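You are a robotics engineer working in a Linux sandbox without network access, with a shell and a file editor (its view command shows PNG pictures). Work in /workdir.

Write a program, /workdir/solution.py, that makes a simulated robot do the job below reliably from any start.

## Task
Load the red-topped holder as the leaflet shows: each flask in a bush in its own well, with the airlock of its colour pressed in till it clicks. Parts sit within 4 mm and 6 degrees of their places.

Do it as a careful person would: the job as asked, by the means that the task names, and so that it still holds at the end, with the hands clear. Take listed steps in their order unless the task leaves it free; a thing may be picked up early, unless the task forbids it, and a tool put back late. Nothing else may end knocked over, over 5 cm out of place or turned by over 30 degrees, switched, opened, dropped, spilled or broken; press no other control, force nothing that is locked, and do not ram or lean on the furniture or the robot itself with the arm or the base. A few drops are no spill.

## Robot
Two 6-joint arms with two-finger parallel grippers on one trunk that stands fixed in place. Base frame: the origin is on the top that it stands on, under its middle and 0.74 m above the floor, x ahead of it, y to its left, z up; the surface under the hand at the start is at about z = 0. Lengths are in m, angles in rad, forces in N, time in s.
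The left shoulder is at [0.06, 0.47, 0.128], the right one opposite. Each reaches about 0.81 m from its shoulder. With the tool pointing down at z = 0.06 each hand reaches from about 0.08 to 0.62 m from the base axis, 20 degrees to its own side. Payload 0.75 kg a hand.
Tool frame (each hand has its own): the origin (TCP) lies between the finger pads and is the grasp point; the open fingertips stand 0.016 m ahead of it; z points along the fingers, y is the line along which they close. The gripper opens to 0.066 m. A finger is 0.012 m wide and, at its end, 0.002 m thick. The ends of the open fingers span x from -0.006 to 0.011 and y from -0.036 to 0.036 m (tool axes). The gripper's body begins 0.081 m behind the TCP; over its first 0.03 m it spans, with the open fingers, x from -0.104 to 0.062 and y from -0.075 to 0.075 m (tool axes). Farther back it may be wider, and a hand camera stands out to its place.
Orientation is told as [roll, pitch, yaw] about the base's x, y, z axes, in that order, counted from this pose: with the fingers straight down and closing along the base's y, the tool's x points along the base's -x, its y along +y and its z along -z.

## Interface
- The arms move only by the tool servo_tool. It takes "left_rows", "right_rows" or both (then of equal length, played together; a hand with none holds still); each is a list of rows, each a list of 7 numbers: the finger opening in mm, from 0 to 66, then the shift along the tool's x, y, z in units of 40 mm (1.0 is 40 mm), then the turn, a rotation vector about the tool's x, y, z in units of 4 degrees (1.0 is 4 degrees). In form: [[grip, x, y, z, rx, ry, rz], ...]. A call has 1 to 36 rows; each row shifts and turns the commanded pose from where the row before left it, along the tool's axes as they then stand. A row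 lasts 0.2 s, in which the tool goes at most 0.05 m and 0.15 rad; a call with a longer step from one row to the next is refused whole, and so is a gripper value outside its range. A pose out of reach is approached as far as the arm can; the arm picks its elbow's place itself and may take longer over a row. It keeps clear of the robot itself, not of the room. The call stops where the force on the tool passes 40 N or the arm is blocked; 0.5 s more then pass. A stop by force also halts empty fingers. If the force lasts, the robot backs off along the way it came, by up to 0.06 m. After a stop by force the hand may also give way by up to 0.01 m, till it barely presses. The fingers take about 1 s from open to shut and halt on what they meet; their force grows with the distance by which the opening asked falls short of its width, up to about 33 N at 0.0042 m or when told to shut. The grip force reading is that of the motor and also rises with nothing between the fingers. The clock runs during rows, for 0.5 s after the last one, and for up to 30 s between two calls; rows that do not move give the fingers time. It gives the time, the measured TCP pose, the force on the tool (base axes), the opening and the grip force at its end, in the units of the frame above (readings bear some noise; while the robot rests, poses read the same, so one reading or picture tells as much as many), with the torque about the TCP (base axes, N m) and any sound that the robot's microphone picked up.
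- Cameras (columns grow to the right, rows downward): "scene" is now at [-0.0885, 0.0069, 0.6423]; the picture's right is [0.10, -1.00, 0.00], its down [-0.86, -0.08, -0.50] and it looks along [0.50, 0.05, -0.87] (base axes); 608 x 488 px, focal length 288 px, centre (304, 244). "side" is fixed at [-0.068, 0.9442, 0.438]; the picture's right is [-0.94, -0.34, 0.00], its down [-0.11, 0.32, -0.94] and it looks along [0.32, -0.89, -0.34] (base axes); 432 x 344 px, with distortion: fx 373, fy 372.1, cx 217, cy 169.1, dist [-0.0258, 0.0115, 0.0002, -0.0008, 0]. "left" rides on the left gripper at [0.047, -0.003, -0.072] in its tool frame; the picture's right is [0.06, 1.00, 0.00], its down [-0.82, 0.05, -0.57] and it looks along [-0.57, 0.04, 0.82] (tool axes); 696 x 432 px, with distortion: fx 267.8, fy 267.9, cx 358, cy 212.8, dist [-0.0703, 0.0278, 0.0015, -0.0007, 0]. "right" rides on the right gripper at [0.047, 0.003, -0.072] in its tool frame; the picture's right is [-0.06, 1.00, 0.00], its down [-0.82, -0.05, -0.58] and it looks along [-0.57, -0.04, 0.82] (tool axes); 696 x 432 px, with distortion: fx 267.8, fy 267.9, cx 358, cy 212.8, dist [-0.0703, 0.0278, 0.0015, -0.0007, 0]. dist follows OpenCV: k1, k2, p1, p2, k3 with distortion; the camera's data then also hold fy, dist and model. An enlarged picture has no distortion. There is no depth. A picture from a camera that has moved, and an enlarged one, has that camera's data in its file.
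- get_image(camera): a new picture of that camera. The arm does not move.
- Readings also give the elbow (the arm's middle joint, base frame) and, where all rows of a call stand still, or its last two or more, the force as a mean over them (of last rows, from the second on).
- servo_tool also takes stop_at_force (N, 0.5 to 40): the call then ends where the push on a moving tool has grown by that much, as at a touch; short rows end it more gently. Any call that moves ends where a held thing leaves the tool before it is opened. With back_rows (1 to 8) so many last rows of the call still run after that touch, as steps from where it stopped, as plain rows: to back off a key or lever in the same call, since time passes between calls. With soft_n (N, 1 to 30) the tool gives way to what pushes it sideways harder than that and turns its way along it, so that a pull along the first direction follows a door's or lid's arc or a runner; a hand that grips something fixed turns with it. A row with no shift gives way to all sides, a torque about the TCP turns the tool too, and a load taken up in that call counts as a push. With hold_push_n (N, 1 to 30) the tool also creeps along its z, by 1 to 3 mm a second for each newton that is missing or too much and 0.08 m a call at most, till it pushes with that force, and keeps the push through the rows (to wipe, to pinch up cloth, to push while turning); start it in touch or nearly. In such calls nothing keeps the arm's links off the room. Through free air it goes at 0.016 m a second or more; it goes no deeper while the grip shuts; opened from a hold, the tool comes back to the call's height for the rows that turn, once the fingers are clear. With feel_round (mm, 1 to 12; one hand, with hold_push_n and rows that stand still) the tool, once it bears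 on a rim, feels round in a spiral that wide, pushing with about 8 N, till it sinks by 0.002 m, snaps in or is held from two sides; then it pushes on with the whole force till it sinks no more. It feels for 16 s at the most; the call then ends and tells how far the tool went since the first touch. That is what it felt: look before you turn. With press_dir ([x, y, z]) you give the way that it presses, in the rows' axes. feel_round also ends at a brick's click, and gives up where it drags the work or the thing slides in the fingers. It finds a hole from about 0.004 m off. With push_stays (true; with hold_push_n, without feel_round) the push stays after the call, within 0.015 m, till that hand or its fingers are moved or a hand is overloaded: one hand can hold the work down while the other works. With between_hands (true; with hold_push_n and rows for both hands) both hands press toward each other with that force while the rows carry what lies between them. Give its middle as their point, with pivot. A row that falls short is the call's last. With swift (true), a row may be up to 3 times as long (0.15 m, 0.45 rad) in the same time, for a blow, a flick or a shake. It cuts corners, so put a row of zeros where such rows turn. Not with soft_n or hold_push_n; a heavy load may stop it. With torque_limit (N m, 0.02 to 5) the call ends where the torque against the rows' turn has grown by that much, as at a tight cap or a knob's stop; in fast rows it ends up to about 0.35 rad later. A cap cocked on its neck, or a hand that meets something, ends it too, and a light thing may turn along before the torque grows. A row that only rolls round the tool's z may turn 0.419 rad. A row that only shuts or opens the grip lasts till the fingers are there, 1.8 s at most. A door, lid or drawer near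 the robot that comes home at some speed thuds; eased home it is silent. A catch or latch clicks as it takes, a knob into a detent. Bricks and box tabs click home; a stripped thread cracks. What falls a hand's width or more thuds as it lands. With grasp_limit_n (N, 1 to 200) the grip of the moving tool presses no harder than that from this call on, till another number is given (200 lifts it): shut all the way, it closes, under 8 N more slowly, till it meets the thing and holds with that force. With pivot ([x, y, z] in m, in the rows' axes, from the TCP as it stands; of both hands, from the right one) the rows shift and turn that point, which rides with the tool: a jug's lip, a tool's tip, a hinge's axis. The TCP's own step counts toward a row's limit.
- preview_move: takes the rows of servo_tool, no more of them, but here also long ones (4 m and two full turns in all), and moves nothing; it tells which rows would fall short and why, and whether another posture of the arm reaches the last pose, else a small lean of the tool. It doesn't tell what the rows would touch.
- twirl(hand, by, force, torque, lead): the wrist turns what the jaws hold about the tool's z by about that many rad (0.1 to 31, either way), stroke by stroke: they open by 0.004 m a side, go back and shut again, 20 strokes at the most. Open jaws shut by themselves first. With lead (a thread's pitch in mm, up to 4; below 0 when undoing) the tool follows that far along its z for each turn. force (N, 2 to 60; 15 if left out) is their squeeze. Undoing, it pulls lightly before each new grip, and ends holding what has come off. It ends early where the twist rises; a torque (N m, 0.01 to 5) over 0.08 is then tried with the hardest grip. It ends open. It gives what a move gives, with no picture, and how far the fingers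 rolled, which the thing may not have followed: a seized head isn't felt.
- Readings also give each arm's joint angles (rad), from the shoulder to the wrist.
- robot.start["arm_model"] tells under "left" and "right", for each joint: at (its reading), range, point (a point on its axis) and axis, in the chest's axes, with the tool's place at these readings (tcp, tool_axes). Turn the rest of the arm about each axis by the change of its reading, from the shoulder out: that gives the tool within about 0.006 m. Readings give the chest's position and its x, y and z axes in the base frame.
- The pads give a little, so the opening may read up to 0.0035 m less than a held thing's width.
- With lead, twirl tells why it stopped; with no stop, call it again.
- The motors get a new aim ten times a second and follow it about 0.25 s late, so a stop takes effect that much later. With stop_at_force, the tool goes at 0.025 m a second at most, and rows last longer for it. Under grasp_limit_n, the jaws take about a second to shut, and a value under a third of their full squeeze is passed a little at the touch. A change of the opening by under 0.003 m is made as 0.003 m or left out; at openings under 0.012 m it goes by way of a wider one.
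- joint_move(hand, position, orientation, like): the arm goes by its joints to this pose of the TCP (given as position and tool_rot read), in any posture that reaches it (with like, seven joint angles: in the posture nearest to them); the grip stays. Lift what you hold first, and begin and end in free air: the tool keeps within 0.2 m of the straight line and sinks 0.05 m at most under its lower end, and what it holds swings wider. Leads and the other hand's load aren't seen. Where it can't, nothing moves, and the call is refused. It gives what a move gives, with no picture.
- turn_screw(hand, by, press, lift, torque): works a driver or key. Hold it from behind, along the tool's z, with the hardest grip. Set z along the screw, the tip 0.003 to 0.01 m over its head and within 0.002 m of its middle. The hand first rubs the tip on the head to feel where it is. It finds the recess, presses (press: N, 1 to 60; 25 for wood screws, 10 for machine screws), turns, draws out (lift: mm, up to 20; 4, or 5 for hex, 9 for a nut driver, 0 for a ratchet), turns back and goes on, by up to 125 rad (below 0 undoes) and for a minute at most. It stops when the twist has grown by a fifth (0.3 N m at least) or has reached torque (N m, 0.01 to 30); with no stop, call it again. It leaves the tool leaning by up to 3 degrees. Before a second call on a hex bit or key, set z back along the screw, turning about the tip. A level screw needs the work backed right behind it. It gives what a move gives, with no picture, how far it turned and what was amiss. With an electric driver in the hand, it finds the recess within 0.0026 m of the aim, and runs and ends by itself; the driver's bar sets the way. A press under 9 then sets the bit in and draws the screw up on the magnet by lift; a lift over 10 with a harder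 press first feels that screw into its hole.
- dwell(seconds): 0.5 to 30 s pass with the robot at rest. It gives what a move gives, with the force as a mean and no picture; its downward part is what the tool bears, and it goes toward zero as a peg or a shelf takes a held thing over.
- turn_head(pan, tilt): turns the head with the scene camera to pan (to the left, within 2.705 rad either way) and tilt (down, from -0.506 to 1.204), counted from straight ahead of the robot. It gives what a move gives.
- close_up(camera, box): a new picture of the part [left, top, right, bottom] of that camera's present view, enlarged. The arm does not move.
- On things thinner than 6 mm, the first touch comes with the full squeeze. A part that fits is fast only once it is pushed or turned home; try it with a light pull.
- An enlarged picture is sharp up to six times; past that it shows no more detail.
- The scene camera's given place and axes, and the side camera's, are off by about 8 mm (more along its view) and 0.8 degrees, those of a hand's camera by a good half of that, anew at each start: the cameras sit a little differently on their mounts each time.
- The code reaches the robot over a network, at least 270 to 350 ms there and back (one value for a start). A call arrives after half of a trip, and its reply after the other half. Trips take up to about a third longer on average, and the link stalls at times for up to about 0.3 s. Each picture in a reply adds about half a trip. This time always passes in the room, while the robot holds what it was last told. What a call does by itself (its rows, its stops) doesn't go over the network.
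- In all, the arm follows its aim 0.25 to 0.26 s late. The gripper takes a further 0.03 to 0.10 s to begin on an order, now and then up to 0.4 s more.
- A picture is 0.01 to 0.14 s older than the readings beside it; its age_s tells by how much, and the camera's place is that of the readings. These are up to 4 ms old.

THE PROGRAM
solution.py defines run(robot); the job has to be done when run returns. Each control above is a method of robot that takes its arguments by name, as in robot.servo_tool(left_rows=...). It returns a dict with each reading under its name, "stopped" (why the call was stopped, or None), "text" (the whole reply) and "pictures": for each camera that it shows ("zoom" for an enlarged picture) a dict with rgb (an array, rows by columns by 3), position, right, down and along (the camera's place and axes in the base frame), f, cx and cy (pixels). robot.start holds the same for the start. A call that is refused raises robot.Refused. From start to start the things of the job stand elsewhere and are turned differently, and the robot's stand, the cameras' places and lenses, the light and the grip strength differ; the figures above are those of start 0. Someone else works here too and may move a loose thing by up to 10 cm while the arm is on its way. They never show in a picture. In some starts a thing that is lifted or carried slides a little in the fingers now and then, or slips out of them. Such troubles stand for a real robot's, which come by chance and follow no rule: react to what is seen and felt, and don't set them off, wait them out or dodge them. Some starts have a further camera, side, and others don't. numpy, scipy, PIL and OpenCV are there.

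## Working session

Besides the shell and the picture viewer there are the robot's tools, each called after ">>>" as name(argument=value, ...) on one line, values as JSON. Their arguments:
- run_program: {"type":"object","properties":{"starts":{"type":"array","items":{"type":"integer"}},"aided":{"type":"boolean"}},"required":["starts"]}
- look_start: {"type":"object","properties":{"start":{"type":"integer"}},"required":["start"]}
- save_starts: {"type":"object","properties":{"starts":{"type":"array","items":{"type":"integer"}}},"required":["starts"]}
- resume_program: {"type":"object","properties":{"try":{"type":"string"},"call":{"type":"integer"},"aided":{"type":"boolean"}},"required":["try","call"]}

Start 0 reads:
t: 0.0
left_position: [0.351, 0.0506, 0.2267]
left_tool_rot: [0.011, 0.007, -0.002]
left_ft_force: [0.1, -1.2, -0.3]
left_ft_torque: [0.04, -0.02, 0.0]
left_gripper_width: 0.0659
left_grasp_force: 0.1
left_joint angles: [0.965, 0.649, 0.0, 0.597, 0.0, 1.909, 0.962]
left_elbow: [0.1901, 0.2821, 0.3311]
right_position: [0.396, -0.4694, 0.2217]
right_tool_rot: [-0.003, 0.009, 0.0]
right_ft_force: [-0.4, -0.9, -0.9]
right_ft_torque: [0.0, -0.04, 0.02]
right_gripper_width: 0.0659
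right_grasp_force: 0.2
right_joint angles: [0.003, -0.072, 0.0, 1.676, -0.003, 1.546, 0.003]
right_elbow: [0.0979, -0.4701, 0.432]
chest position: [0.0001, 0.0001, 0.128]
chest axes: [[1.0, 0.0, 0.0], [0.0, 1.0, 0.0], [0.0, 0.0, 1.0]]
head pan, tilt: [0.096, 1.049]
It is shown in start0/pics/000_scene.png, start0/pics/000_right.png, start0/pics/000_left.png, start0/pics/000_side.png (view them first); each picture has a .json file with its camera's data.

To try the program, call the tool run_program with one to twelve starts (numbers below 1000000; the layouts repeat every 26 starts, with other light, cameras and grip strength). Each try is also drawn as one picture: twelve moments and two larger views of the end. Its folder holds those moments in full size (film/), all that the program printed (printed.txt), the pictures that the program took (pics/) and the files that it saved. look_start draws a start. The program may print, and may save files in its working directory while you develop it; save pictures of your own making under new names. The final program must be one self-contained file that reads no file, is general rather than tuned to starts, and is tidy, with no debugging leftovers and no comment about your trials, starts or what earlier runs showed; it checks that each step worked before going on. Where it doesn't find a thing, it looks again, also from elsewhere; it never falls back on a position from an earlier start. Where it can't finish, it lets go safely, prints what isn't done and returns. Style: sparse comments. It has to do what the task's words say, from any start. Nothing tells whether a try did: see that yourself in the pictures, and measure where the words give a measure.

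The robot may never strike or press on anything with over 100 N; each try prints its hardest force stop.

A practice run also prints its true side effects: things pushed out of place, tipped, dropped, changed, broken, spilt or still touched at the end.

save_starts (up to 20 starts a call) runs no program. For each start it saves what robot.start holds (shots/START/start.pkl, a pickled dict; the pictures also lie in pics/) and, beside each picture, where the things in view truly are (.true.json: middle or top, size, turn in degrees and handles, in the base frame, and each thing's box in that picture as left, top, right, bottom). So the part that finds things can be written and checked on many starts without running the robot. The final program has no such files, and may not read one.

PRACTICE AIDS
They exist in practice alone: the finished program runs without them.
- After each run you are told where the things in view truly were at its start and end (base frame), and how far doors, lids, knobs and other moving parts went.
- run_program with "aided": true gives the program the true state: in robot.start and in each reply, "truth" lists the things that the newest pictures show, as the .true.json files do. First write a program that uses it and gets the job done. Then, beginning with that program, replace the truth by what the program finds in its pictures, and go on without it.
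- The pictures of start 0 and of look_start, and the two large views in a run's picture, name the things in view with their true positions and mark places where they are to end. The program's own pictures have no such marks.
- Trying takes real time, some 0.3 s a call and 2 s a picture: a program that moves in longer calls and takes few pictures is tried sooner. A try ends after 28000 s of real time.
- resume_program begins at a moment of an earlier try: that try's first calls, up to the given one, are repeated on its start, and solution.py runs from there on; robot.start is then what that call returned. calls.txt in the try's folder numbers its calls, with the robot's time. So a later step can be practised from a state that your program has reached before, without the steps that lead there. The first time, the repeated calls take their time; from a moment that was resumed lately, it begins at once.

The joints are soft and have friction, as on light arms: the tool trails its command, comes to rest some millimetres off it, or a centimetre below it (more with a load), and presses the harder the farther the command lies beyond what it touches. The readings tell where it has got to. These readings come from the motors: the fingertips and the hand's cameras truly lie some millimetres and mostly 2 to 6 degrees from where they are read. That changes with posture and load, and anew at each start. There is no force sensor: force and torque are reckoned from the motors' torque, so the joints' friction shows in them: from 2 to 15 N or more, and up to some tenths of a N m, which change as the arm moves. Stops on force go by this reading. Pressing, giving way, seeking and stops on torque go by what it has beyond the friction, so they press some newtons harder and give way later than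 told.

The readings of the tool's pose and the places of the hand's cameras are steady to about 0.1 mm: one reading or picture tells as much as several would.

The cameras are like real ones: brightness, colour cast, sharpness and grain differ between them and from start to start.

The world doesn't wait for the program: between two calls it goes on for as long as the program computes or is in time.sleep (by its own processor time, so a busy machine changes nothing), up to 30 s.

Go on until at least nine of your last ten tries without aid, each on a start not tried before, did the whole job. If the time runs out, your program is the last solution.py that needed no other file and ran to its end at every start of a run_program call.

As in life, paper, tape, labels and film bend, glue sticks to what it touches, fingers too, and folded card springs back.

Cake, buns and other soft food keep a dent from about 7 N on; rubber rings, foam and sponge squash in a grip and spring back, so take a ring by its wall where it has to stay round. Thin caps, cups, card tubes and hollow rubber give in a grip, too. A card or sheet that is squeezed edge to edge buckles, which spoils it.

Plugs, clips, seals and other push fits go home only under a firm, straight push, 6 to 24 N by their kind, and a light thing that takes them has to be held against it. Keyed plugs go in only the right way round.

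```bash
cd /workdir; ls -laR . | head -50; cat start0/pics/*.json; nproc; free -g; python3 -V; pip list 2>/dev/null
```

```text
.:
total 16
drwxr-xr-x  4 agent agent 4096 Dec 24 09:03 .
drwxr-xr-x 22 root  root  4096 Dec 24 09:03 ..
drwxr-xr-x  2 agent agent 4096 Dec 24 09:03 pics
drwxr-xr-x  3 agent agent 4096 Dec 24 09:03 start0

./pics:
total 8
drwxr-xr-x 2 agent agent 4096 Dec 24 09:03 .
drwxr-xr-x 4 agent agent 4096 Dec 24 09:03 ..

./start0:
total 12
drwxr-xr-x 3 agent agent 4096 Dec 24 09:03 .
drwxr-xr-x 4 agent agent 4096 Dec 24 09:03 ..
drwxr-xr-x 2 agent agent 4096 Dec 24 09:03 pics

./start0/pics:
total 1352
drwxr-xr-x 2 agent agent   4096 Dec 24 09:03 .
drwxr-xr-x 3 agent agent   4096 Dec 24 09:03 ..
-rw-r--r-- 1 agent agent    275 Jan  1  1970 000_left.json
-rw-r--r-- 1 agent agent 351832 Jan  1  1970 000_left.png
-rw-r--r-- 1 agent agent    278 Jan  1  1970 000_right.json
-rw-r--r-- 1 agent agent 286319 Jan  1  1970 000_right.png
-rw-r--r-- 1 agent agent    199 Jan  1  1970 000_scene.json
-rw-r--r-- 1 agent agent 464350 Jan  1  1970 000_scene.png
-rw-r--r-- 1 agent agent    275 Jan  1  1970 000_side.json
-rw-r--r-- 1 agent agent 251104 Jan  1  1970 000_side.png
{"position": [0.3037, 0.0473, 0.2996], "right": [-0.0569, 0.9983, 0.0122], "down": [0.8211, 0.0398, 0.5693], "along": [0.568, 0.0424, -0.822], "f": 267.8, "cx": 358.0, "cy": 212.8, "fy": 267.9, "dist": [-0.0703, 0.0278, 0.0015, -0.0007, 0], "model": "radial", "age_s": 0.047}{"position": [0.3488, -0.467, 0.2939], "right": [0.0614, 0.9981, -0.004], "down": [0.8214, -0.0483, 0.5683], "along": [0.5671, -0.0382, -0.8228], "f": 267.8, "cx": 358.0, "cy": 212.8, "fy": 267.9, "dist": [-0.0703, 0.0278, 0.0015, -0.0007, 0], "model": "radial", "age_s": 0.017}{"position": [-0.0885, 0.0069, 0.6423], "right": [0.0959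, -0.9954, 0.0], "down": [-0.8629, -0.0832, -0.4985], "along": [0.4962, 0.0478, -0.8669], "f": 287.5, "cx": 304.0, "cy": 244.0, "age_s": 0.043}{"position": [-0.068, 0.9442, 0.438], "right": [-0.9418, -0.3363, 0.0], "down": [-0.114, 0.3192, -0.9408], "along": [0.3164, -0.886, -0.3389], "f": 373.0, "cx": 217.0, "cy": 169.1, "fy": 372.1, "dist": [-0.0258, 0.0115, 0.0002, -0.0008, 0], "model": "radial", "age_s": 0.038}2
               total        used        free      shared  buff/cache   available
Mem:               3           0           3           0           0           3
Swap:              0           0           0
Python 3.13.15
```

View /workdir/start0/pics/000_scene.png

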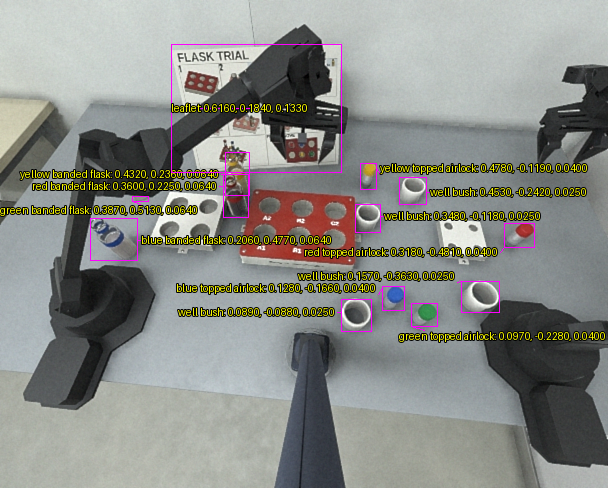

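View /workdir/start0/pics/000_right.png

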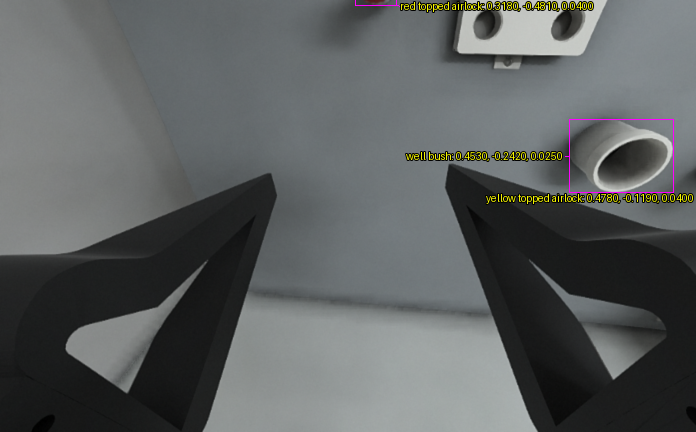

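View /workdir/start0/pics/000_left.png

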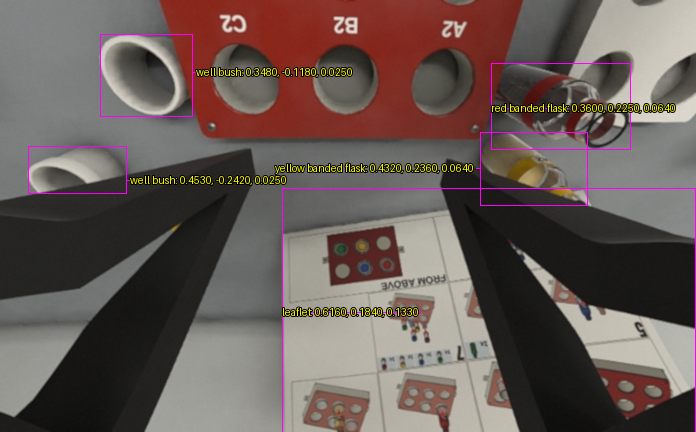

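View /workdir/start0/pics/000_side.png

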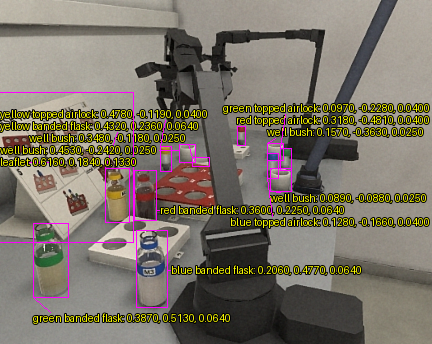

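>>> save_starts(starts=[0,1,2,3,4,5,6,7,8,9,10,11,12,13,14,15,16,17,18,19])

```text
shots/0: start.pkl, pics/000_scene.true.json, pics/000_right.true.json, pics/000_left.true.json, pics/000_side.true.json
shots/1: start.pkl, pics/000_scene.true.json, pics/000_right.true.json, pics/000_left.true.json, pics/000_side.true.json
shots/2: start.pkl, pics/000_scene.true.json, pics/000_right.true.json, pics/000_left.true.json, pics/000_side.true.json
shots/3: start.pkl, pics/000_scene.true.json, pics/000_right.true.json, pics/000_left.true.json, pics/000_side.true.json
shots/4: start.pkl, pics/000_scene.true.json, pics/000_right.true.json, pics/000_left.true.json, pics/000_side.true.json
shots/5: start.pkl, pics/000_scene.true.json, pics/000_right.true.json, pics/000_left.true.json, pics/000_side.true.json
shots/6: start.pkl, pics/000_scene.true.json, pics/000_right.true.json, pics/000_left.true.json, pics/000_side.true.json
shots/7: start.pkl, pics/000_scene.true.json, pics/000_right.true.json, pics/000_left.true.json, pics/000_side.true.json
shots/8: start.pkl, pics/000_scene.true.json, pics/000_right.true.json, pics/000_left.true.json, pics/000_side.true.json
shots/9: start.pkl, pics/000_scene.true.json, pics/000_right.true.json, pics/000_left.true.json, pics/000_side.true.json
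shots/10: start.pkl, pics/000_scene.true.json, pics/000_right.true.json, pics/000_left.true.json, pics/000_side.true.json
shots/11: start.pkl, pics/000_scene.true.json, pics/000_right.true.json, pics/000_left.true.json, pics/000_side.true.json
shots/12: start.pkl, pics/000_scene.true.json, pics/000_right.true.json, pics/000_left.true.json, pics/000_side.true.json
shots/13: start.pkl, pics/000_scene.true.json, pics/000_right.true.json, pics/000_left.true.json, pics/000_side.true.json
shots/14: start.pkl, pics/000_scene.true.json, pics/000_right.true.json, pics/000_left.true.json, pics/000_side.true.json
shots/15: start.pkl, pics/000_scene.true.json, pics/000_right.true.json, pics/000_left.true.json, pics/000_side.true.json
shots/16: start.pkl, pics/000_scene.true.json, pics/000_right.true.json, pics/000_left.true.json, pics/000_side.true.json
shots/17: start.pkl, pics/000_scene.true.json, pics/000_right.true.json, pics/000_left.true.json, pics/000_side.true.json
shots/18: start.pkl, pics/000_scene.true.json, pics/000_right.true.json, pics/000_left.true.json, pics/000_side.true.json
shots/19: start.pkl, pics/000_scene.true.json, pics/000_right.true.json, pics/000_left.true.json, pics/000_side.true.json
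```

>>> save_starts(starts=[20,21,22,23,24,25,26,27,28,29,30,31,32,33,34,35,36,37,38,39])

```text
shots/20: start.pkl, pics/000_scene.true.json, pics/000_right.true.json, pics/000_left.true.json, pics/000_side.true.json
shots/21: start.pkl, pics/000_scene.true.json, pics/000_right.true.json, pics/000_left.true.json, pics/000_side.true.json
shots/22: start.pkl, pics/000_scene.true.json, pics/000_right.true.json, pics/000_left.true.json, pics/000_side.true.json
shots/23: start.pkl, pics/000_scene.true.json, pics/000_right.true.json, pics/000_left.true.json, pics/000_side.true.json
shots/24: start.pkl, pics/000_scene.true.json, pics/000_right.true.json, pics/000_left.true.json, pics/000_side.true.json
shots/25: start.pkl, pics/000_scene.true.json, pics/000_right.true.json, pics/000_left.true.json, pics/000_side.true.json
shots/26: start.pkl, pics/000_scene.true.json, pics/000_right.true.json, pics/000_left.true.json, pics/000_side.true.json
shots/27: start.pkl, pics/000_scene.true.json, pics/000_right.true.json, pics/000_left.true.json, pics/000_side.true.json
shots/28: start.pkl, pics/000_scene.true.json, pics/000_right.true.json, pics/000_left.true.json, pics/000_side.true.json
shots/29: start.pkl, pics/000_scene.true.json, pics/000_right.true.json, pics/000_left.true.json, pics/000_side.true.json
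shots/30: start.pkl, pics/000_scene.true.json, pics/000_right.true.json, pics/000_left.true.json, pics/000_side.true.json
shots/31: start.pkl, pics/000_scene.true.json, pics/000_right.true.json, pics/000_left.true.json, pics/000_side.true.json
shots/32: start.pkl, pics/000_scene.true.json, pics/000_right.true.json, pics/000_left.true.json, pics/000_side.true.json
shots/33: start.pkl, pics/000_scene.true.json, pics/000_right.true.json, pics/000_left.true.json, pics/000_side.true.json
shots/34: start.pkl, pics/000_scene.true.json, pics/000_right.true.json, pics/000_left.true.json, pics/000_side.true.json
shots/35: start.pkl, pics/000_scene.true.json, pics/000_right.true.json, pics/000_left.true.json, pics/000_side.true.json
shots/36: start.pkl, pics/000_scene.true.json, pics/000_right.true.json, pics/000_left.true.json, pics/000_side.true.json
shots/37: start.pkl, pics/000_scene.true.json, pics/000_right.true.json, pics/000_left.true.json, pics/000_side.true.json
shots/38: start.pkl, pics/000_scene.true.json, pics/000_right.true.json, pics/000_left.true.json, pics/000_side.true.json
shots/39: start.pkl, pics/000_scene.true.json, pics/000_right.true.json, pics/000_left.true.json, pics/000_side.true.json
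```

```bash
cd /workdir; ls shots/0 shots/0/pics; cat shots/0/pics/000_scene.true.json; python3 -c "
import pickle
d=pickle.load(open('shots/0/start.pkl','rb'))
for k,v in d.items():
    if k=='pictures':
        for c,p in v.items(): print(c,{a:(b if a!='rgb' else b.shape) for a,b in p.items()})
    else: print(k,':',v)
"
```

```text
shots/0:
pics
start.pkl

shots/0/pics:
000_left.json
000_left.png
000_left.true.json
000_right.json
000_right.png
000_right.true.json
000_scene.json
000_scene.png
000_scene.true.json
000_side.json
000_side.png
000_side.true.json
{"time_s": 0.0, "things": [{"name": "well bush", "centre": [0.089, -0.088, 0.025], "size": [0.06, 0.06, 0.05], "yaw": 32.0, "tilt": 0, "foot_top_z": [0.0, 0.05], "box": [341, 299, 371, 331]}, {"name": "red banded flask", "centre": [0.36, 0.225, 0.064], "size": [0.046, 0.046, 0.128], "yaw": 123.0, "tilt": 0, "foot_top_z": [0.0, 0.128], "box": [223, 174, 248, 217]}, {"name": "well bush", "centre": [0.348, -0.118, 0.025], "size": [0.06, 0.06, 0.05], "yaw": 97.0, "tilt": 0, "foot_top_z": [0.0, 0.05], "box": [355, 204, 380, 232]}, {"name": "yellow banded flask", "centre": [0.432, 0.236, 0.064], "size": [0.046, 0.046, 0.128], "yaw": -94.0, "tilt": 0, "foot_top_z": [0.0, 0.128], "box": [225, 152, 249, 195]}, {"name": "well bush", "centre": [0.453, -0.242, 0.025], "size": [0.06, 0.06, 0.05], "yaw": 163.0, "tilt": 0, "foot_top_z": [0.0, 0.05], "box": [399, 177, 426, 204]}, {"name": "blue banded flask", "centre": [0.206, 0.477, 0.064], "size": [0.046, 0.046, 0.128], "yaw": -157.0, "tilt": 0, "foot_top_z": [0.0, 0.128], "box": [90, 218, 137, 260]}, {"name": "well bush", "centre": [0.157, -0.363, 0.025], "size": [0.06, 0.06, 0.05], "yaw": 87.0, "tilt": 0, "foot_top_z": [0.0, 0.05], "box": [461, 281, 499, 312]}, {"name": "green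 banded flask", "centre": [0.387, 0.513, 0.064], "size": [0.046, 0.046, 0.128], "yaw": 96.0, "tilt": 0, "foot_top_z": [0.0, 0.128], "box": [132, 196, 148, 201]}, {"name": "red topped airlock", "centre": [0.318, -0.481, 0.04], "size": [0.032, 0.032, 0.079], "yaw": -84.0, "tilt": 0, "foot_top_z": [0.0, 0.079], "box": [504, 223, 534, 247]}, {"name": "yellow topped airlock", "centre": [0.478, -0.119, 0.04], "size": [0.032, 0.032, 0.079], "yaw": 172.0, "tilt": 0, "foot_top_z": [0.0, 0.079], "box": [360, 163, 376, 189]}, {"name": "blue topped airlock", "centre": [0.128, -0.166, 0.04], "size": [0.032, 0.032, 0.079], "yaw": 100.0, "tilt": 0, "foot_top_z": [0.0, 0.079], "box": [382, 286, 404, 310]}, {"name": "green topped airlock", "centre": [0.097, -0.228, 0.04], "size": [0.032, 0.032, 0.079], "yaw": -172.0, "tilt": 0, "foot_top_z": [0.0, 0.079], "box": [411, 303, 437, 326]}, {"name": "leaflet", "centre": [0.616, 0.184, 0.133], "size": [0.42, 0.193, 0.265], "yaw": -80.0, "tilt": 0, "foot_top_z": [0.0, 0.265], "box": [171, 44, 341, 172]}]}stopped : None
text : t: 0.0
left_position: [0.351, 0.0506, 0.2267]
left_tool_rot: [0.011, 0.007, -0.002]
left_ft_force: [0.1, -1.2, -0.3]
left_ft_torque: [0.04, -0.02, 0.0]
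left_gripper_width: 0.0659
left_grasp_force: 0.1
left_joint angles: [0.965, 0.649, 0.0, 0.597, 0.0, 1.909, 0.962]
left_elbow: [0.1901, 0.2821, 0.3311]
right_position: [0.396, -0.4694, 0.2217]
right_tool_rot: [-0.003, 0.009, 0.0]
right_ft_force: [-0.4, -0.9, -0.9]
right_ft_torque: [0.0, -0.04, 0.02]
right_gripper_width: 0.0659
right_grasp_force: 0.2
right_joint angles: [0.003, -0.072, 0.0, 1.676, -0.003, 1.546, 0.003]
right_elbow: [0.0979, -0.4701, 0.432]
chest position: [0.0001, 0.0001, 0.128]
chest axes: [[1.0, 0.0, 0.0], [0.0, 1.0, 0.0], [0.0, 0.0, 1.0]]
head pan, tilt: [0.096, 1.049]
t : 0.0
left_position : [0.351, 0.0506, 0.2267]
left_tool_rot : [0.011, 0.007, -0.002]
left_ft_force : [0.1, -1.2, -0.3]
left_ft_torque : [0.04, -0.02, 0.0]
left_gripper_width : 0.0659
left_grasp_force : 0.1
left_joint angles : [0.965, 0.649, 0.0, 0.597, 0.0, 1.909, 0.962]
left_elbow : [0.1901, 0.2821, 0.3311]
right_position : [0.396, -0.4694, 0.2217]
right_tool_rot : [-0.003, 0.009, 0.0]
right_ft_force : [-0.4, -0.9, -0.9]
right_ft_torque : [0.0, -0.04, 0.02]
right_gripper_width : 0.0659
right_grasp_force : 0.2
right_joint angles : [0.003, -0.072, 0.0, 1.676, -0.003, 1.546, 0.003]
right_elbow : [0.0979, -0.4701, 0.432]
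chest position : [0.0001, 0.0001, 0.128]
chest axes : [[1.0, 0.0, 0.0], [0.0, 1.0, 0.0], [0.0, 0.0, 1.0]]
head pan, tilt : [0.096, 1.049]
scene {'position': array([-0.0885,  0.0069,  0.6423]), 'right': array([ 0.0959, -0.9954,  0.    ]), 'down': array([-0.8629, -0.0832, -0.4985]), 'along': array([ 0.4962,  0.0478, -0.8669]), 'f': 287.5, 'cx': 304.0, 'cy': 244.0, 'age_s': 0.043, 'rgb': (488, 608, 3)}
right {'position': array([ 0.3488, -0.467 ,  0.2939]), 'right': array([ 0.0614,  0.9981, -0.004 ]), 'down': array([ 0.8214, -0.0483,  0.5683]), 'along': array([ 0.5671, -0.0382, -0.8228]), 'f': 267.8, 'cx': 358.0, 'cy': 212.8, 'fy': 267.9, 'dist': array([-0.0703,  0.0278,  0.0015, -0.0007,  0.    ]), 'model': 'radial', 'age_s': 0.017, 'rgb': (432, 696, 3)}
left {'position': array([0.3037, 0.0473, 0.2996]), 'right': array([-0.0569,  0.9983,  0.0122]), 'down': array([0.8211, 0.0398, 0.5693]), 'along': array([ 0.568 ,  0.0424, -0.822 ]), 'f': 267.8, 'cx': 358.0, 'cy': 212.8, 'fy': 267.9, 'dist': array([-0.0703,  0.0278,  0.0015, -0.0007,  0.    ]), 'model': 'radial', 'age_s': 0.047, 'rgb': (432, 696, 3)}
side {'position': array([-0.068 ,  0.9442,  0.438 ]), 'right': array([-0.9418, -0.3363,  0.    ]), 'down': array([-0.114 ,  0.3192, -0.9408]), 'along': array([ 0.3164, -0.886 , -0.3389]), 'f': 373.0, 'cx': 217.0, 'cy': 169.1, 'fy': 372.1, 'dist': array([-0.0258,  0.0115,  0.0002, -0.0008,  0.    ]), 'model': 'radial', 'age_s': 0.038, 'rgb': (344, 432, 3)}
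arm_model : {'left': {'at': [0.96447, 0.64979, 0.0, 0.59655, 0.0007, 1.90939, 0.96237], 'range': [[-3.05433, 3.05433], [-1.81514, 1.22173], [0.0, 0.0], [0.03491, 3.10669], [-3.05433, 3.05433], [-1.8326, 2.19911], [-3.05433, 3.05433]], 'point': [[0.06, 0.47, -0.048], [0.06, 0.47, 0.0], [0.06, 0.47, 0.0], [0.1905, 0.2819, 0.2029], [0.2985, 0.1261, 0.2666], [0.3525, 0.0482, 0.2985], [0.3516, 0.0494, 0.1937]], 'axis': [[0.0, 0.0, -1.0], [0.8217, 0.5699, 0.0], [0.0, 0.0, 0.0], [0.8217, 0.5699, 0.0], [-0.5401, 0.7789, -0.3187], [0.8219, 0.5697, -0.0006], [0.0085, -0.0113, 0.9999]], 'slides': [False, False, False, False, False, False, False], 'tcp': [0.3509, 0.0505, 0.0988], 'tool_axes': [[-1.0, 0.0014, 0.0078], [0.0015, 0.9999, 0.0113], [-0.0078, 0.0113, -0.9999]]}, 'right': {'at': [0.00436, -0.07103, 0.0, 1.67499, -0.00419, 1.54706, 0.00401], 'range': [[-3.05433, 3.05433], [-1.81514, 1.22173], [0.0, 0.0], [0.03491, 3.10669], [-3.05433, 3.05433], [-1.8326, 2.19911], [-3.05433, 3.05433]], 'point': [[0.06, -0.47, -0.048], [0.06, -0.47, 0.0], [0.06, -0.47, 0.0], [0.0981, -0.4698, 0.3035], [0.298, -0.469, 0.2969], [0.3979, -0.4685, 0.2935], [0.397, -0.469, 0.1888]], 'axis': [[0.0, 0.0, 1.0], [-0.0044, 1.0, 0.0], [0.0, 0.0, 0.0], [-0.0044, 1.0, 0.0], [0.9994, 0.0044, -0.0332], [-0.0045, 1.0, -0.0042], [-0.0094, -0.0042, -0.9999]], 'slides': [False, False, False, False, False, False, False], 'tcp': [0.3961, -0.4694, 0.0938], 'tool_axes': [[-1.0, 0.0003, 0.0086], [0.0003, 1.0, -0.0042], [-0.0086, -0.0042, -1.0]]}}
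```

```bash
cd /workdir; mkdir -p tmp; cat > tmp/mont.py <<'E'
import sys,cv2,numpy as np
def mont(ims,cols,out,scale=1):
    ims=[cv2.imread(i) if isinstance(i,str) else i for i in ims]
    if scale!=1: ims=[cv2.resize(i,None,fx=scale,fy=scale,interpolation=cv2.INTER_AREA if scale<1 else cv2.INTER_CUBIC) for i in ims]
    h=max(i.shape[0] for i in ims);w=max(i.shape[1] for i in ims)
    rows=(len(ims)+cols-1)//cols
    M=np.zeros((rows*h,cols*w,3),np.uint8)
    for k,i in enumerate(ims):
        r,c=divmod(k,cols);M[r*h:r*h+i.shape[0],c*w:c*w+i.shape[1]]=i
    cv2.imwrite(out,M)
if __name__=='__main__':
    mont(sys.argv[4:],int(sys.argv[2]),sys.argv[1],float(sys.argv[3]))
E
python3 -c "
import sys;sys.path.insert(0,'tmp')
from mont import *
mont([cv2.imread(f'shots/{i}/pics/000_scene.png')[:400] for i in range(1,10)],3,'tmp/a.png')
"
python3 -c "
import json,glob,pickle
for s in range(28):
    T={}
    for f in glob.glob(f'shots/{s}/pics/*.true.json'):
        for t in json.load(open(f))['things']:
            T[(t['name'],tuple(t['centre']))]=t
    d=pickle.load(open(f'shots/{s}/start.pkl','rb'))
    print(s,list(d['pictures']),d['left_position'],d['right_position'],d['arm_model']['left']['point'][1])
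    print('   ','; '.join(k[0].replace(' banded flask','F').replace(' topped airlock','A').replace('well ','')+'%.2f,%.2f'%k[1][:2] for k in sorted(T)))
    print('   ',set((k[0].split()[-1],tuple(t['size'])) for k,t in T.items()),[t['yaw'] for k,t in T.items() if k[0]=='leaflet'])
"
```

```text
0 ['scene', 'right', 'left', 'side'] [0.351, 0.0506, 0.2267] [0.396, -0.4694, 0.2217] [0.06, 0.47, 0.0]
    blueF0.21,0.48; blueA0.13,-0.17; greenF0.39,0.51; greenA0.10,-0.23; leaflet0.62,0.18; redF0.36,0.23; redA0.32,-0.48; bush0.09,-0.09; bush0.16,-0.36; bush0.35,-0.12; bush0.45,-0.24; yellowF0.43,0.24; yellowA0.48,-0.12
    {('flask', (0.046, 0.046, 0.128)), ('bush', (0.06, 0.06, 0.05)), ('airlock', (0.032, 0.032, 0.079)), ('leaflet', (0.42, 0.193, 0.265))} [-80.0]
1 ['scene', 'right', 'left', 'side'] [0.3959, 0.4707, 0.2039] [0.2717, -0.319, 0.3419] [0.06, 0.47, 0.0]
    blueF0.07,0.09; blueA0.24,-0.54; greenF0.35,0.41; greenA0.23,-0.52; redF0.13,-0.08; redA0.06,-0.19; bush0.21,-0.19; bush0.29,-0.30; bush0.40,-0.27; bush0.41,-0.11; yellowF0.41,0.29; yellowA0.34,-0.51
    {('flask', (0.046, 0.046, 0.128)), ('bush', (0.06, 0.06, 0.05)), ('airlock', (0.032, 0.032, 0.079))} []
2 ['scene', 'right', 'left', 'side'] [0.3471, 0.0743, 0.2268] [0.3212, -0.2681, 0.2897] [0.06, 0.47, 0.0]
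    blueF0.18,0.12; blueA0.41,-0.12; greenF0.17,0.05; greenA0.24,-0.43; leaflet0.58,0.07; redF0.09,0.20; redA0.48,-0.28; bush0.14,-0.03; bush0.33,-0.14; bush0.40,-0.26; bush0.44,-0.44; yellowF0.29,0.48; yellowA0.10,-0.20
    {('flask', (0.046, 0.046, 0.128)), ('bush', (0.06, 0.06, 0.05)), ('airlock', (0.032, 0.032, 0.079)), ('leaflet', (0.42, 0.193, 0.265))} [-93.0]
3 ['scene', 'right', 'left', 'side'] [0.3327, 0.1219, 0.2277] [0.3963, -0.4693, 0.2244] [0.06, 0.47, 0.0]
    blueF0.41,0.38; blueA0.11,-0.18; greenF0.08,0.19; greenA0.10,-0.34; leaflet0.55,0.10; redF0.39,0.23; redA0.20,-0.45; bush0.27,-0.21; bush0.38,0.08; bush0.40,-0.21; bush0.43,-0.47; yellowF0.20,0.47; yellowA0.40,-0.33
    {('flask', (0.046, 0.046, 0.128)), ('bush', (0.06, 0.06, 0.05)), ('airlock', (0.032, 0.032, 0.079)), ('leaflet', (0.42, 0.193, 0.265))} [-89.0]
4 ['scene', 'right', 'left', 'side'] [0.3861, 0.4497, 0.2919] [0.3961, -0.4699, 0.2046] [0.06, 0.47, 0.0]
    blueF0.48,0.59; blueA0.21,-0.32; greenF0.19,0.54; greenA0.35,0.07; leaflet0.60,0.31; redF0.42,0.49; redA0.27,0.17; bush0.13,0.12; bush0.17,-0.12; bush0.17,0.25; bush0.43,0.06; yellowF0.36,0.41; yellowA0.08,-0.17
    {('flask', (0.046, 0.046, 0.128)), ('bush', (0.06, 0.06, 0.05)), ('airlock', (0.032, 0.032, 0.079)), ('leaflet', (0.42, 0.193, 0.265))} [-93.0]
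5 ['scene', 'right', 'left', 'side'] [0.2906, 0.0008, 0.226] [0.2927, -0.2993, 0.3484] [0.06, 0.47, 0.0]
    blueF0.20,0.37; blueA0.47,-0.51; greenF0.44,0.08; greenA0.30,-0.21; leaflet0.62,0.04; redF0.33,0.18; redA0.44,-0.43; bush0.11,-0.15; bush0.15,0.00; bush0.44,-0.05; bush0.46,-0.33; yellowF0.25,0.16; yellowA0.26,-0.54
    {('flask', (0.046, 0.046, 0.128)), ('bush', (0.06, 0.06, 0.05)), ('airlock', (0.032, 0.032, 0.079)), ('leaflet', (0.42, 0.193, 0.265))} [-98.0]
6 ['scene', 'right', 'left', 'side'] [0.2898, 0.0154, 0.2267] [0.3374, -0.2868, 0.2293] [0.06, 0.47, 0.0]
    blueF0.09,0.32; blueA0.45,-0.37; greenF0.33,0.43; greenA0.23,-0.50; leaflet0.56,-0.10; redF0.38,0.15; redA0.40,-0.16; bush0.07,-0.24; bush0.16,-0.21; bush0.21,-0.30; bush0.36,-0.24; yellowF0.39,0.36; yellowA0.43,-0.45
    {('flask', (0.046, 0.046, 0.128)), ('bush', (0.06, 0.06, 0.05)), ('airlock', (0.032, 0.032, 0.079)), ('leaflet', (0.42, 0.193, 0.265))} [-97.0]
7 ['scene', 'right', 'left', 'side'] [0.2692, 0.3208, 0.3439] [0.3963, -0.4702, 0.2054] [0.06, 0.47, 0.0]
    blueF0.41,0.49; blueA0.17,-0.16; greenF0.39,0.42; greenA0.45,0.11; leaflet0.63,0.25; redF0.25,0.41; redA0.08,0.12; bush0.15,-0.06; bush0.25,0.04; bush0.42,-0.20; bush0.45,0.32; yellowF0.17,0.64; yellowA0.22,-0.27
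    {('flask', (0.046, 0.046, 0.128)), ('bush', (0.06, 0.06, 0.05)), ('airlock', (0.032, 0.032, 0.079)), ('leaflet', (0.42, 0.193, 0.265))} [-86.0]
8 ['scene', 'right', 'left', 'side'] [0.326, 0.3707, 0.2569] [0.2903, -0.0051, 0.2255] [0.06, 0.47, 0.0]
    blueF0.45,0.39; blueA0.41,-0.18; greenF0.16,0.66; greenA0.46,0.14; leaflet0.62,0.25; redF0.44,0.53; redA0.55,-0.06; bush0.12,-0.03; bush0.12,0.07; bush0.21,-0.13; bush0.43,0.02; yellowF0.40,0.65; yellowA0.15,-0.29
    {('flask', (0.046, 0.046, 0.128)), ('bush', (0.06, 0.06, 0.05)), ('airlock', (0.032, 0.032, 0.079)), ('leaflet', (0.42, 0.193, 0.265))} [-80.0]
9 ['scene', 'right', 'left', 'side'] [0.3401, 0.102, 0.2629] [0.3169, -0.158, 0.2288] [0.06, 0.47, 0.0]
    blueF0.42,0.20; blueA0.27,-0.29; greenF0.50,0.41; greenA0.28,-0.15; leaflet0.63,0.12; redF0.07,0.21; redA0.46,-0.37; bush0.14,-0.04; bush0.16,-0.15; bush0.21,-0.51; bush0.39,-0.17; yellowF0.35,0.44; yellowA0.52,-0.40
    {('flask', (0.046, 0.046, 0.128)), ('bush', (0.06, 0.06, 0.05)), ('airlock', (0.032, 0.032, 0.079)), ('leaflet', (0.42, 0.193, 0.265))} [-95.0]
10 ['scene', 'right', 'left', 'side'] [0.3365, 0.4247, 0.2705] [0.3957, -0.47, 0.2046] [0.06, 0.47, 0.0]
    blueF0.20,0.61; blueA0.29,-0.05; greenF0.51,0.45; greenA0.49,-0.23; leaflet0.63,0.17; redF0.38,0.41; redA0.43,-0.29; bush0.16,-0.19; bush0.24,0.05; bush0.33,0.03; bush0.46,0.07; yellowF0.27,0.41; yellowA0.11,0.09
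    {('flask', (0.046, 0.046, 0.128)), ('bush', (0.06, 0.06, 0.05)), ('airlock', (0.032, 0.032, 0.079)), ('leaflet', (0.42, 0.193, 0.265))} [-92.0]
11 ['scene', 'right', 'left', 'side'] [0.2745, 0.0952, 0.2792] [0.3325, -0.121, 0.2268] [0.06, 0.47, 0.0]
    blueF0.46,0.24; blueA0.11,-0.28; greenF0.54,0.28; greenA0.45,-0.07; leaflet0.60,-0.02; redF0.20,0.25; redA0.39,-0.24; bush0.12,-0.02; bush0.18,-0.14; bush0.23,-0.43; bush0.35,-0.17; yellowF0.14,0.34; yellowA0.54,-0.29
    {('flask', (0.046, 0.046, 0.128)), ('bush', (0.06, 0.06, 0.05)), ('airlock', (0.032, 0.032, 0.079)), ('leaflet', (0.42, 0.193, 0.265))} [-84.0]
12 ['scene', 'right', 'left', 'side'] [0.3965, 0.4701, 0.2695] [0.3876, -0.4453, 0.2746] [0.06, 0.47, 0.0]
    blueF0.12,0.19; blueA0.10,-0.33; greenF0.31,0.38; greenA0.23,-0.46; leaflet0.55,-0.14; redF0.16,-0.11; redA0.14,-0.53; bush0.22,-0.28; bush0.35,-0.25; bush0.48,-0.54; bush0.48,-0.42; yellowF0.48,0.14; yellowA0.37,-0.34
    {('flask', (0.046, 0.046, 0.128)), ('bush', (0.06, 0.06, 0.05)), ('airlock', (0.032, 0.032, 0.079)), ('leaflet', (0.42, 0.193, 0.265))} [-96.0]
13 ['scene', 'right', 'left', 'side'] [0.2891, 0.0273, 0.226] [0.3327, -0.2545, 0.2696] [0.06, 0.47, 0.0]
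    blueF0.20,0.36; blueA0.39,-0.36; greenF0.31,0.44; greenA0.41,-0.14; leaflet0.59,-0.06; redF0.20,0.28; redA0.43,-0.08; bush0.21,-0.31; bush0.21,-0.17; bush0.34,-0.23; bush0.48,-0.35; yellowF0.50,0.24; yellowA0.24,-0.39
    {('flask', (0.046, 0.046, 0.128)), ('bush', (0.06, 0.06, 0.05)), ('airlock', (0.032, 0.032, 0.079)), ('leaflet', (0.42, 0.193, 0.265))} [-92.0]
14 ['scene', 'right', 'left', 'side'] [0.2761, 0.0876, 0.2736] [0.3962, -0.4697, 0.2677] [0.06, 0.47, 0.0]
    blueF0.30,0.18; blueA0.43,-0.37; greenF0.12,0.26; greenA0.25,-0.37; leaflet0.61,0.06; redF0.41,0.25; redA0.26,-0.54; bush0.16,-0.18; bush0.18,-0.38; bush0.28,-0.22; bush0.45,-0.10; yellowF0.34,0.39; yellowA0.41,-0.24
    {('flask', (0.046, 0.046, 0.128)), ('bush', (0.06, 0.06, 0.05)), ('airlock', (0.032, 0.032, 0.079)), ('leaflet', (0.42, 0.193, 0.265))} [-88.0]
15 ['scene', 'right', 'left', 'side'] [0.3382, 0.1071, 0.2586] [0.3945, -0.2904, 0.2284] [0.06, 0.47, 0.0]
    blueF0.05,0.21; blueA0.20,-0.36; greenF0.13,0.09; greenA0.15,-0.22; leaflet0.65,-0.01; redF0.45,0.44; redA0.25,-0.26; bush0.18,-0.14; bush0.31,-0.14; bush0.43,-0.13; bush0.47,-0.23; yellowF0.43,0.24; yellowA0.47,-0.33
    {('flask', (0.046, 0.046, 0.128)), ('bush', (0.06, 0.06, 0.05)), ('airlock', (0.032, 0.032, 0.079)), ('leaflet', (0.42, 0.193, 0.265))} [-91.0]
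16 ['scene', 'right', 'left', 'side'] [0.4477, 0.3682, 0.2284] [0.2892, -0.0216, 0.2267] [0.06, 0.47, 0.0]
    blueF0.44,0.38; blueA0.15,-0.28; greenF0.43,0.15; greenA0.56,-0.23; leaflet0.62,0.13; redF0.20,0.41; redA0.33,-0.13; bush0.21,-0.05; bush0.23,-0.17; bush0.31,-0.05; bush0.41,-0.05; yellowF0.38,0.55; yellowA0.37,-0.19
    {('flask', (0.046, 0.046, 0.128)), ('bush', (0.06, 0.06, 0.05)), ('airlock', (0.032, 0.032, 0.079)), ('leaflet', (0.42, 0.193, 0.265))} [-81.0]
17 ['scene', 'right', 'left', 'side'] [0.3961, 0.4702, 0.2051] [0.3433, -0.4335, 0.3237] [0.06, 0.47, 0.0]
    blueF0.16,0.30; blueA0.23,-0.57; greenF0.46,0.17; greenA0.40,-0.29; redF0.12,0.13; redA0.52,-0.51; bush0.17,-0.26; bush0.23,-0.36; bush0.44,-0.17; bush0.50,-0.28; yellowF0.35,0.13; yellowA0.36,-0.35
    {('flask', (0.046, 0.046, 0.128)), ('bush', (0.06, 0.06, 0.05)), ('airlock', (0.032, 0.032, 0.079))} []
18 ['scene', 'right', 'left', 'side'] [0.35, 0.0552, 0.2259] [0.3958, -0.47, 0.2223] [0.06, 0.47, 0.0]
    blueF0.12,0.15; blueA0.28,-0.20; greenF0.43,0.21; greenA0.10,-0.27; leaflet0.60,0.04; redF0.45,0.47; redA0.51,-0.39; bush0.07,-0.16; bush0.09,-0.34; bush0.19,-0.13; bush0.43,-0.29; yellowF0.43,0.13; yellowA0.51,-0.26
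    {('flask', (0.046, 0.046, 0.128)), ('bush', (0.06, 0.06, 0.05)), ('airlock', (0.032, 0.032, 0.079)), ('leaflet', (0.42, 0.193, 0.265))} [-91.0]
19 ['scene', 'right', 'left', 'side'] [0.3447, 0.4367, 0.3333] [0.3959, -0.4695, 0.2046] [0.06, 0.47, 0.0]
    blueF0.44,0.19; blueA0.23,-0.16; greenF0.42,0.38; greenA0.28,-0.04; leaflet0.60,0.21; redF0.12,0.30; redA0.18,-0.36; bush0.14,-0.04; bush0.14,-0.25; bush0.16,0.20; bush0.37,-0.04; yellowF0.25,0.58; yellowA0.44,-0.11
    {('flask', (0.046, 0.046, 0.128)), ('bush', (0.06, 0.06, 0.05)), ('airlock', (0.032, 0.032, 0.079)), ('leaflet', (0.42, 0.193, 0.265))} [-94.0]
20 ['scene', 'right', 'left', 'side'] [0.349, 0.0621, 0.2265] [0.3958, -0.4708, 0.2245] [0.06, 0.47, 0.0]
    blueF0.11,0.04; blueA0.20,-0.40; greenF0.42,-0.05; greenA0.42,-0.40; leaflet0.62,0.12; redF0.46,0.25; redA0.36,-0.07; bush0.16,-0.21; bush0.30,-0.28; bush0.32,-0.20; bush0.36,-0.53; yellowF0.25,0.43; yellowA0.52,-0.26
    {('flask', (0.046, 0.046, 0.128)), ('bush', (0.06, 0.06, 0.05)), ('airlock', (0.032, 0.032, 0.079)), ('leaflet', (0.42, 0.193, 0.265))} [-88.0]
21 ['scene', 'right', 'left', 'side'] [0.3961, 0.471, 0.2048] [0.3957, -0.4696, 0.2046] [0.06, 0.47, 0.0]
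    blueF0.33,0.37; blueA0.25,-0.23; greenF0.45,0.11; greenA0.20,-0.45; redF0.15,0.13; redA0.40,-0.35; bush0.04,-0.31; bush0.12,0.02; bush0.38,-0.62; bush0.42,-0.22; yellowF0.05,0.24; yellowA0.46,-0.51
    {('flask', (0.046, 0.046, 0.128)), ('bush', (0.06, 0.06, 0.05)), ('airlock', (0.032, 0.032, 0.079))} []
22 ['scene', 'right', 'left', 'side'] [0.3495, 0.0586, 0.2268] [0.4134, -0.3274, 0.2289] [0.06, 0.47, 0.0]
    blueF0.31,0.35; blueA0.07,-0.13; greenF0.17,0.18; greenA0.54,-0.26; leaflet0.61,0.12; redF0.27,0.07; redA0.40,-0.03; bush0.13,-0.03; bush0.26,-0.12; bush0.41,-0.36; bush0.42,-0.13; yellowF0.41,0.31; yellowA0.15,-0.32
    {('flask', (0.046, 0.046, 0.128)), ('bush', (0.06, 0.06, 0.05)), ('airlock', (0.032, 0.032, 0.079)), ('leaflet', (0.42, 0.193, 0.265))} [-97.0]
23 ['scene', 'right', 'left', 'side'] [0.3306, 0.1291, 0.2512] [0.358, -0.2165, 0.2285] [0.06, 0.47, 0.0]
    blueF0.27,0.33; blueA0.17,-0.11; greenF0.46,0.25; greenA0.21,-0.03; leaflet0.61,0.19; redF0.41,0.53; redA0.44,-0.10; bush0.07,-0.16; bush0.12,-0.01; bush0.18,-0.34; bush0.32,-0.12; yellowF0.06,0.20; yellowA0.37,-0.37
    {('flask', (0.046, 0.046, 0.128)), ('bush', (0.06, 0.06, 0.05)), ('airlock', (0.032, 0.032, 0.079)), ('leaflet', (0.42, 0.193, 0.265))} [-92.0]
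24 ['scene', 'right', 'left', 'side'] [0.3399, 0.1019, 0.227] [0.2971, -0.1927, 0.2739] [0.06, 0.47, 0.0]
    blueF0.10,0.22; blueA0.43,-0.44; greenF0.41,0.29; greenA0.22,-0.27; leaflet0.61,0.16; redF0.31,0.23; redA0.23,-0.46; bush0.15,0.06; bush0.16,-0.12; bush0.33,-0.16; bush0.51,-0.24; yellowF0.43,0.49; yellowA0.13,-0.34
    {('flask', (0.046, 0.046, 0.128)), ('bush', (0.06, 0.06, 0.05)), ('airlock', (0.032, 0.032, 0.079)), ('leaflet', (0.42, 0.193, 0.265))} [-96.0]
25 ['scene', 'right', 'left', 'side'] [0.3468, 0.0723, 0.227] [0.3964, -0.4695, 0.2233] [0.06, 0.47, 0.0]
    blueF0.26,0.51; blueA0.29,-0.24; greenF0.28,0.23; greenA0.15,-0.09; leaflet0.64,0.14; redF0.44,0.24; redA0.24,-0.45; bush0.14,-0.01; bush0.15,-0.17; bush0.45,-0.34; bush0.47,-0.12; yellowF0.34,0.45; yellowA0.17,-0.37
    {('flask', (0.046, 0.046, 0.128)), ('bush', (0.06, 0.06, 0.05)), ('airlock', (0.032, 0.032, 0.079)), ('leaflet', (0.42, 0.193, 0.265))} [-91.0]
26 ['scene', 'right', 'left', 'side'] [0.3478, 0.0699, 0.2522] [0.3967, -0.4691, 0.2477] [0.06, 0.47, 0.0]
    blueF0.21,0.48; blueA0.13,-0.17; greenF0.39,0.51; greenA0.10,-0.23; leaflet0.62,0.18; redF0.36,0.23; redA0.32,-0.48; bush0.09,-0.09; bush0.16,-0.36; bush0.35,-0.12; bush0.45,-0.24; yellowF0.43,0.24; yellowA0.48,-0.12
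    {('flask', (0.046, 0.046, 0.128)), ('bush', (0.06, 0.06, 0.05)), ('airlock', (0.032, 0.032, 0.079)), ('leaflet', (0.42, 0.193, 0.265))} [-80.0]
27 ['scene', 'right', 'left', 'side'] [0.3968, 0.4706, 0.262] [0.3794, -0.4685, 0.2676] [0.06, 0.47, 0.0]
    blueF0.07,0.09; blueA0.24,-0.54; greenF0.35,0.41; greenA0.23,-0.52; redF0.13,-0.08; redA0.06,-0.19; bush0.21,-0.19; bush0.29,-0.30; bush0.40,-0.27; bush0.41,-0.11; yellowF0.41,0.29; yellowA0.34,-0.51
    {('flask', (0.046, 0.046, 0.128)), ('bush', (0.06, 0.06, 0.05)), ('airlock', (0.032, 0.032, 0.079))} []
```

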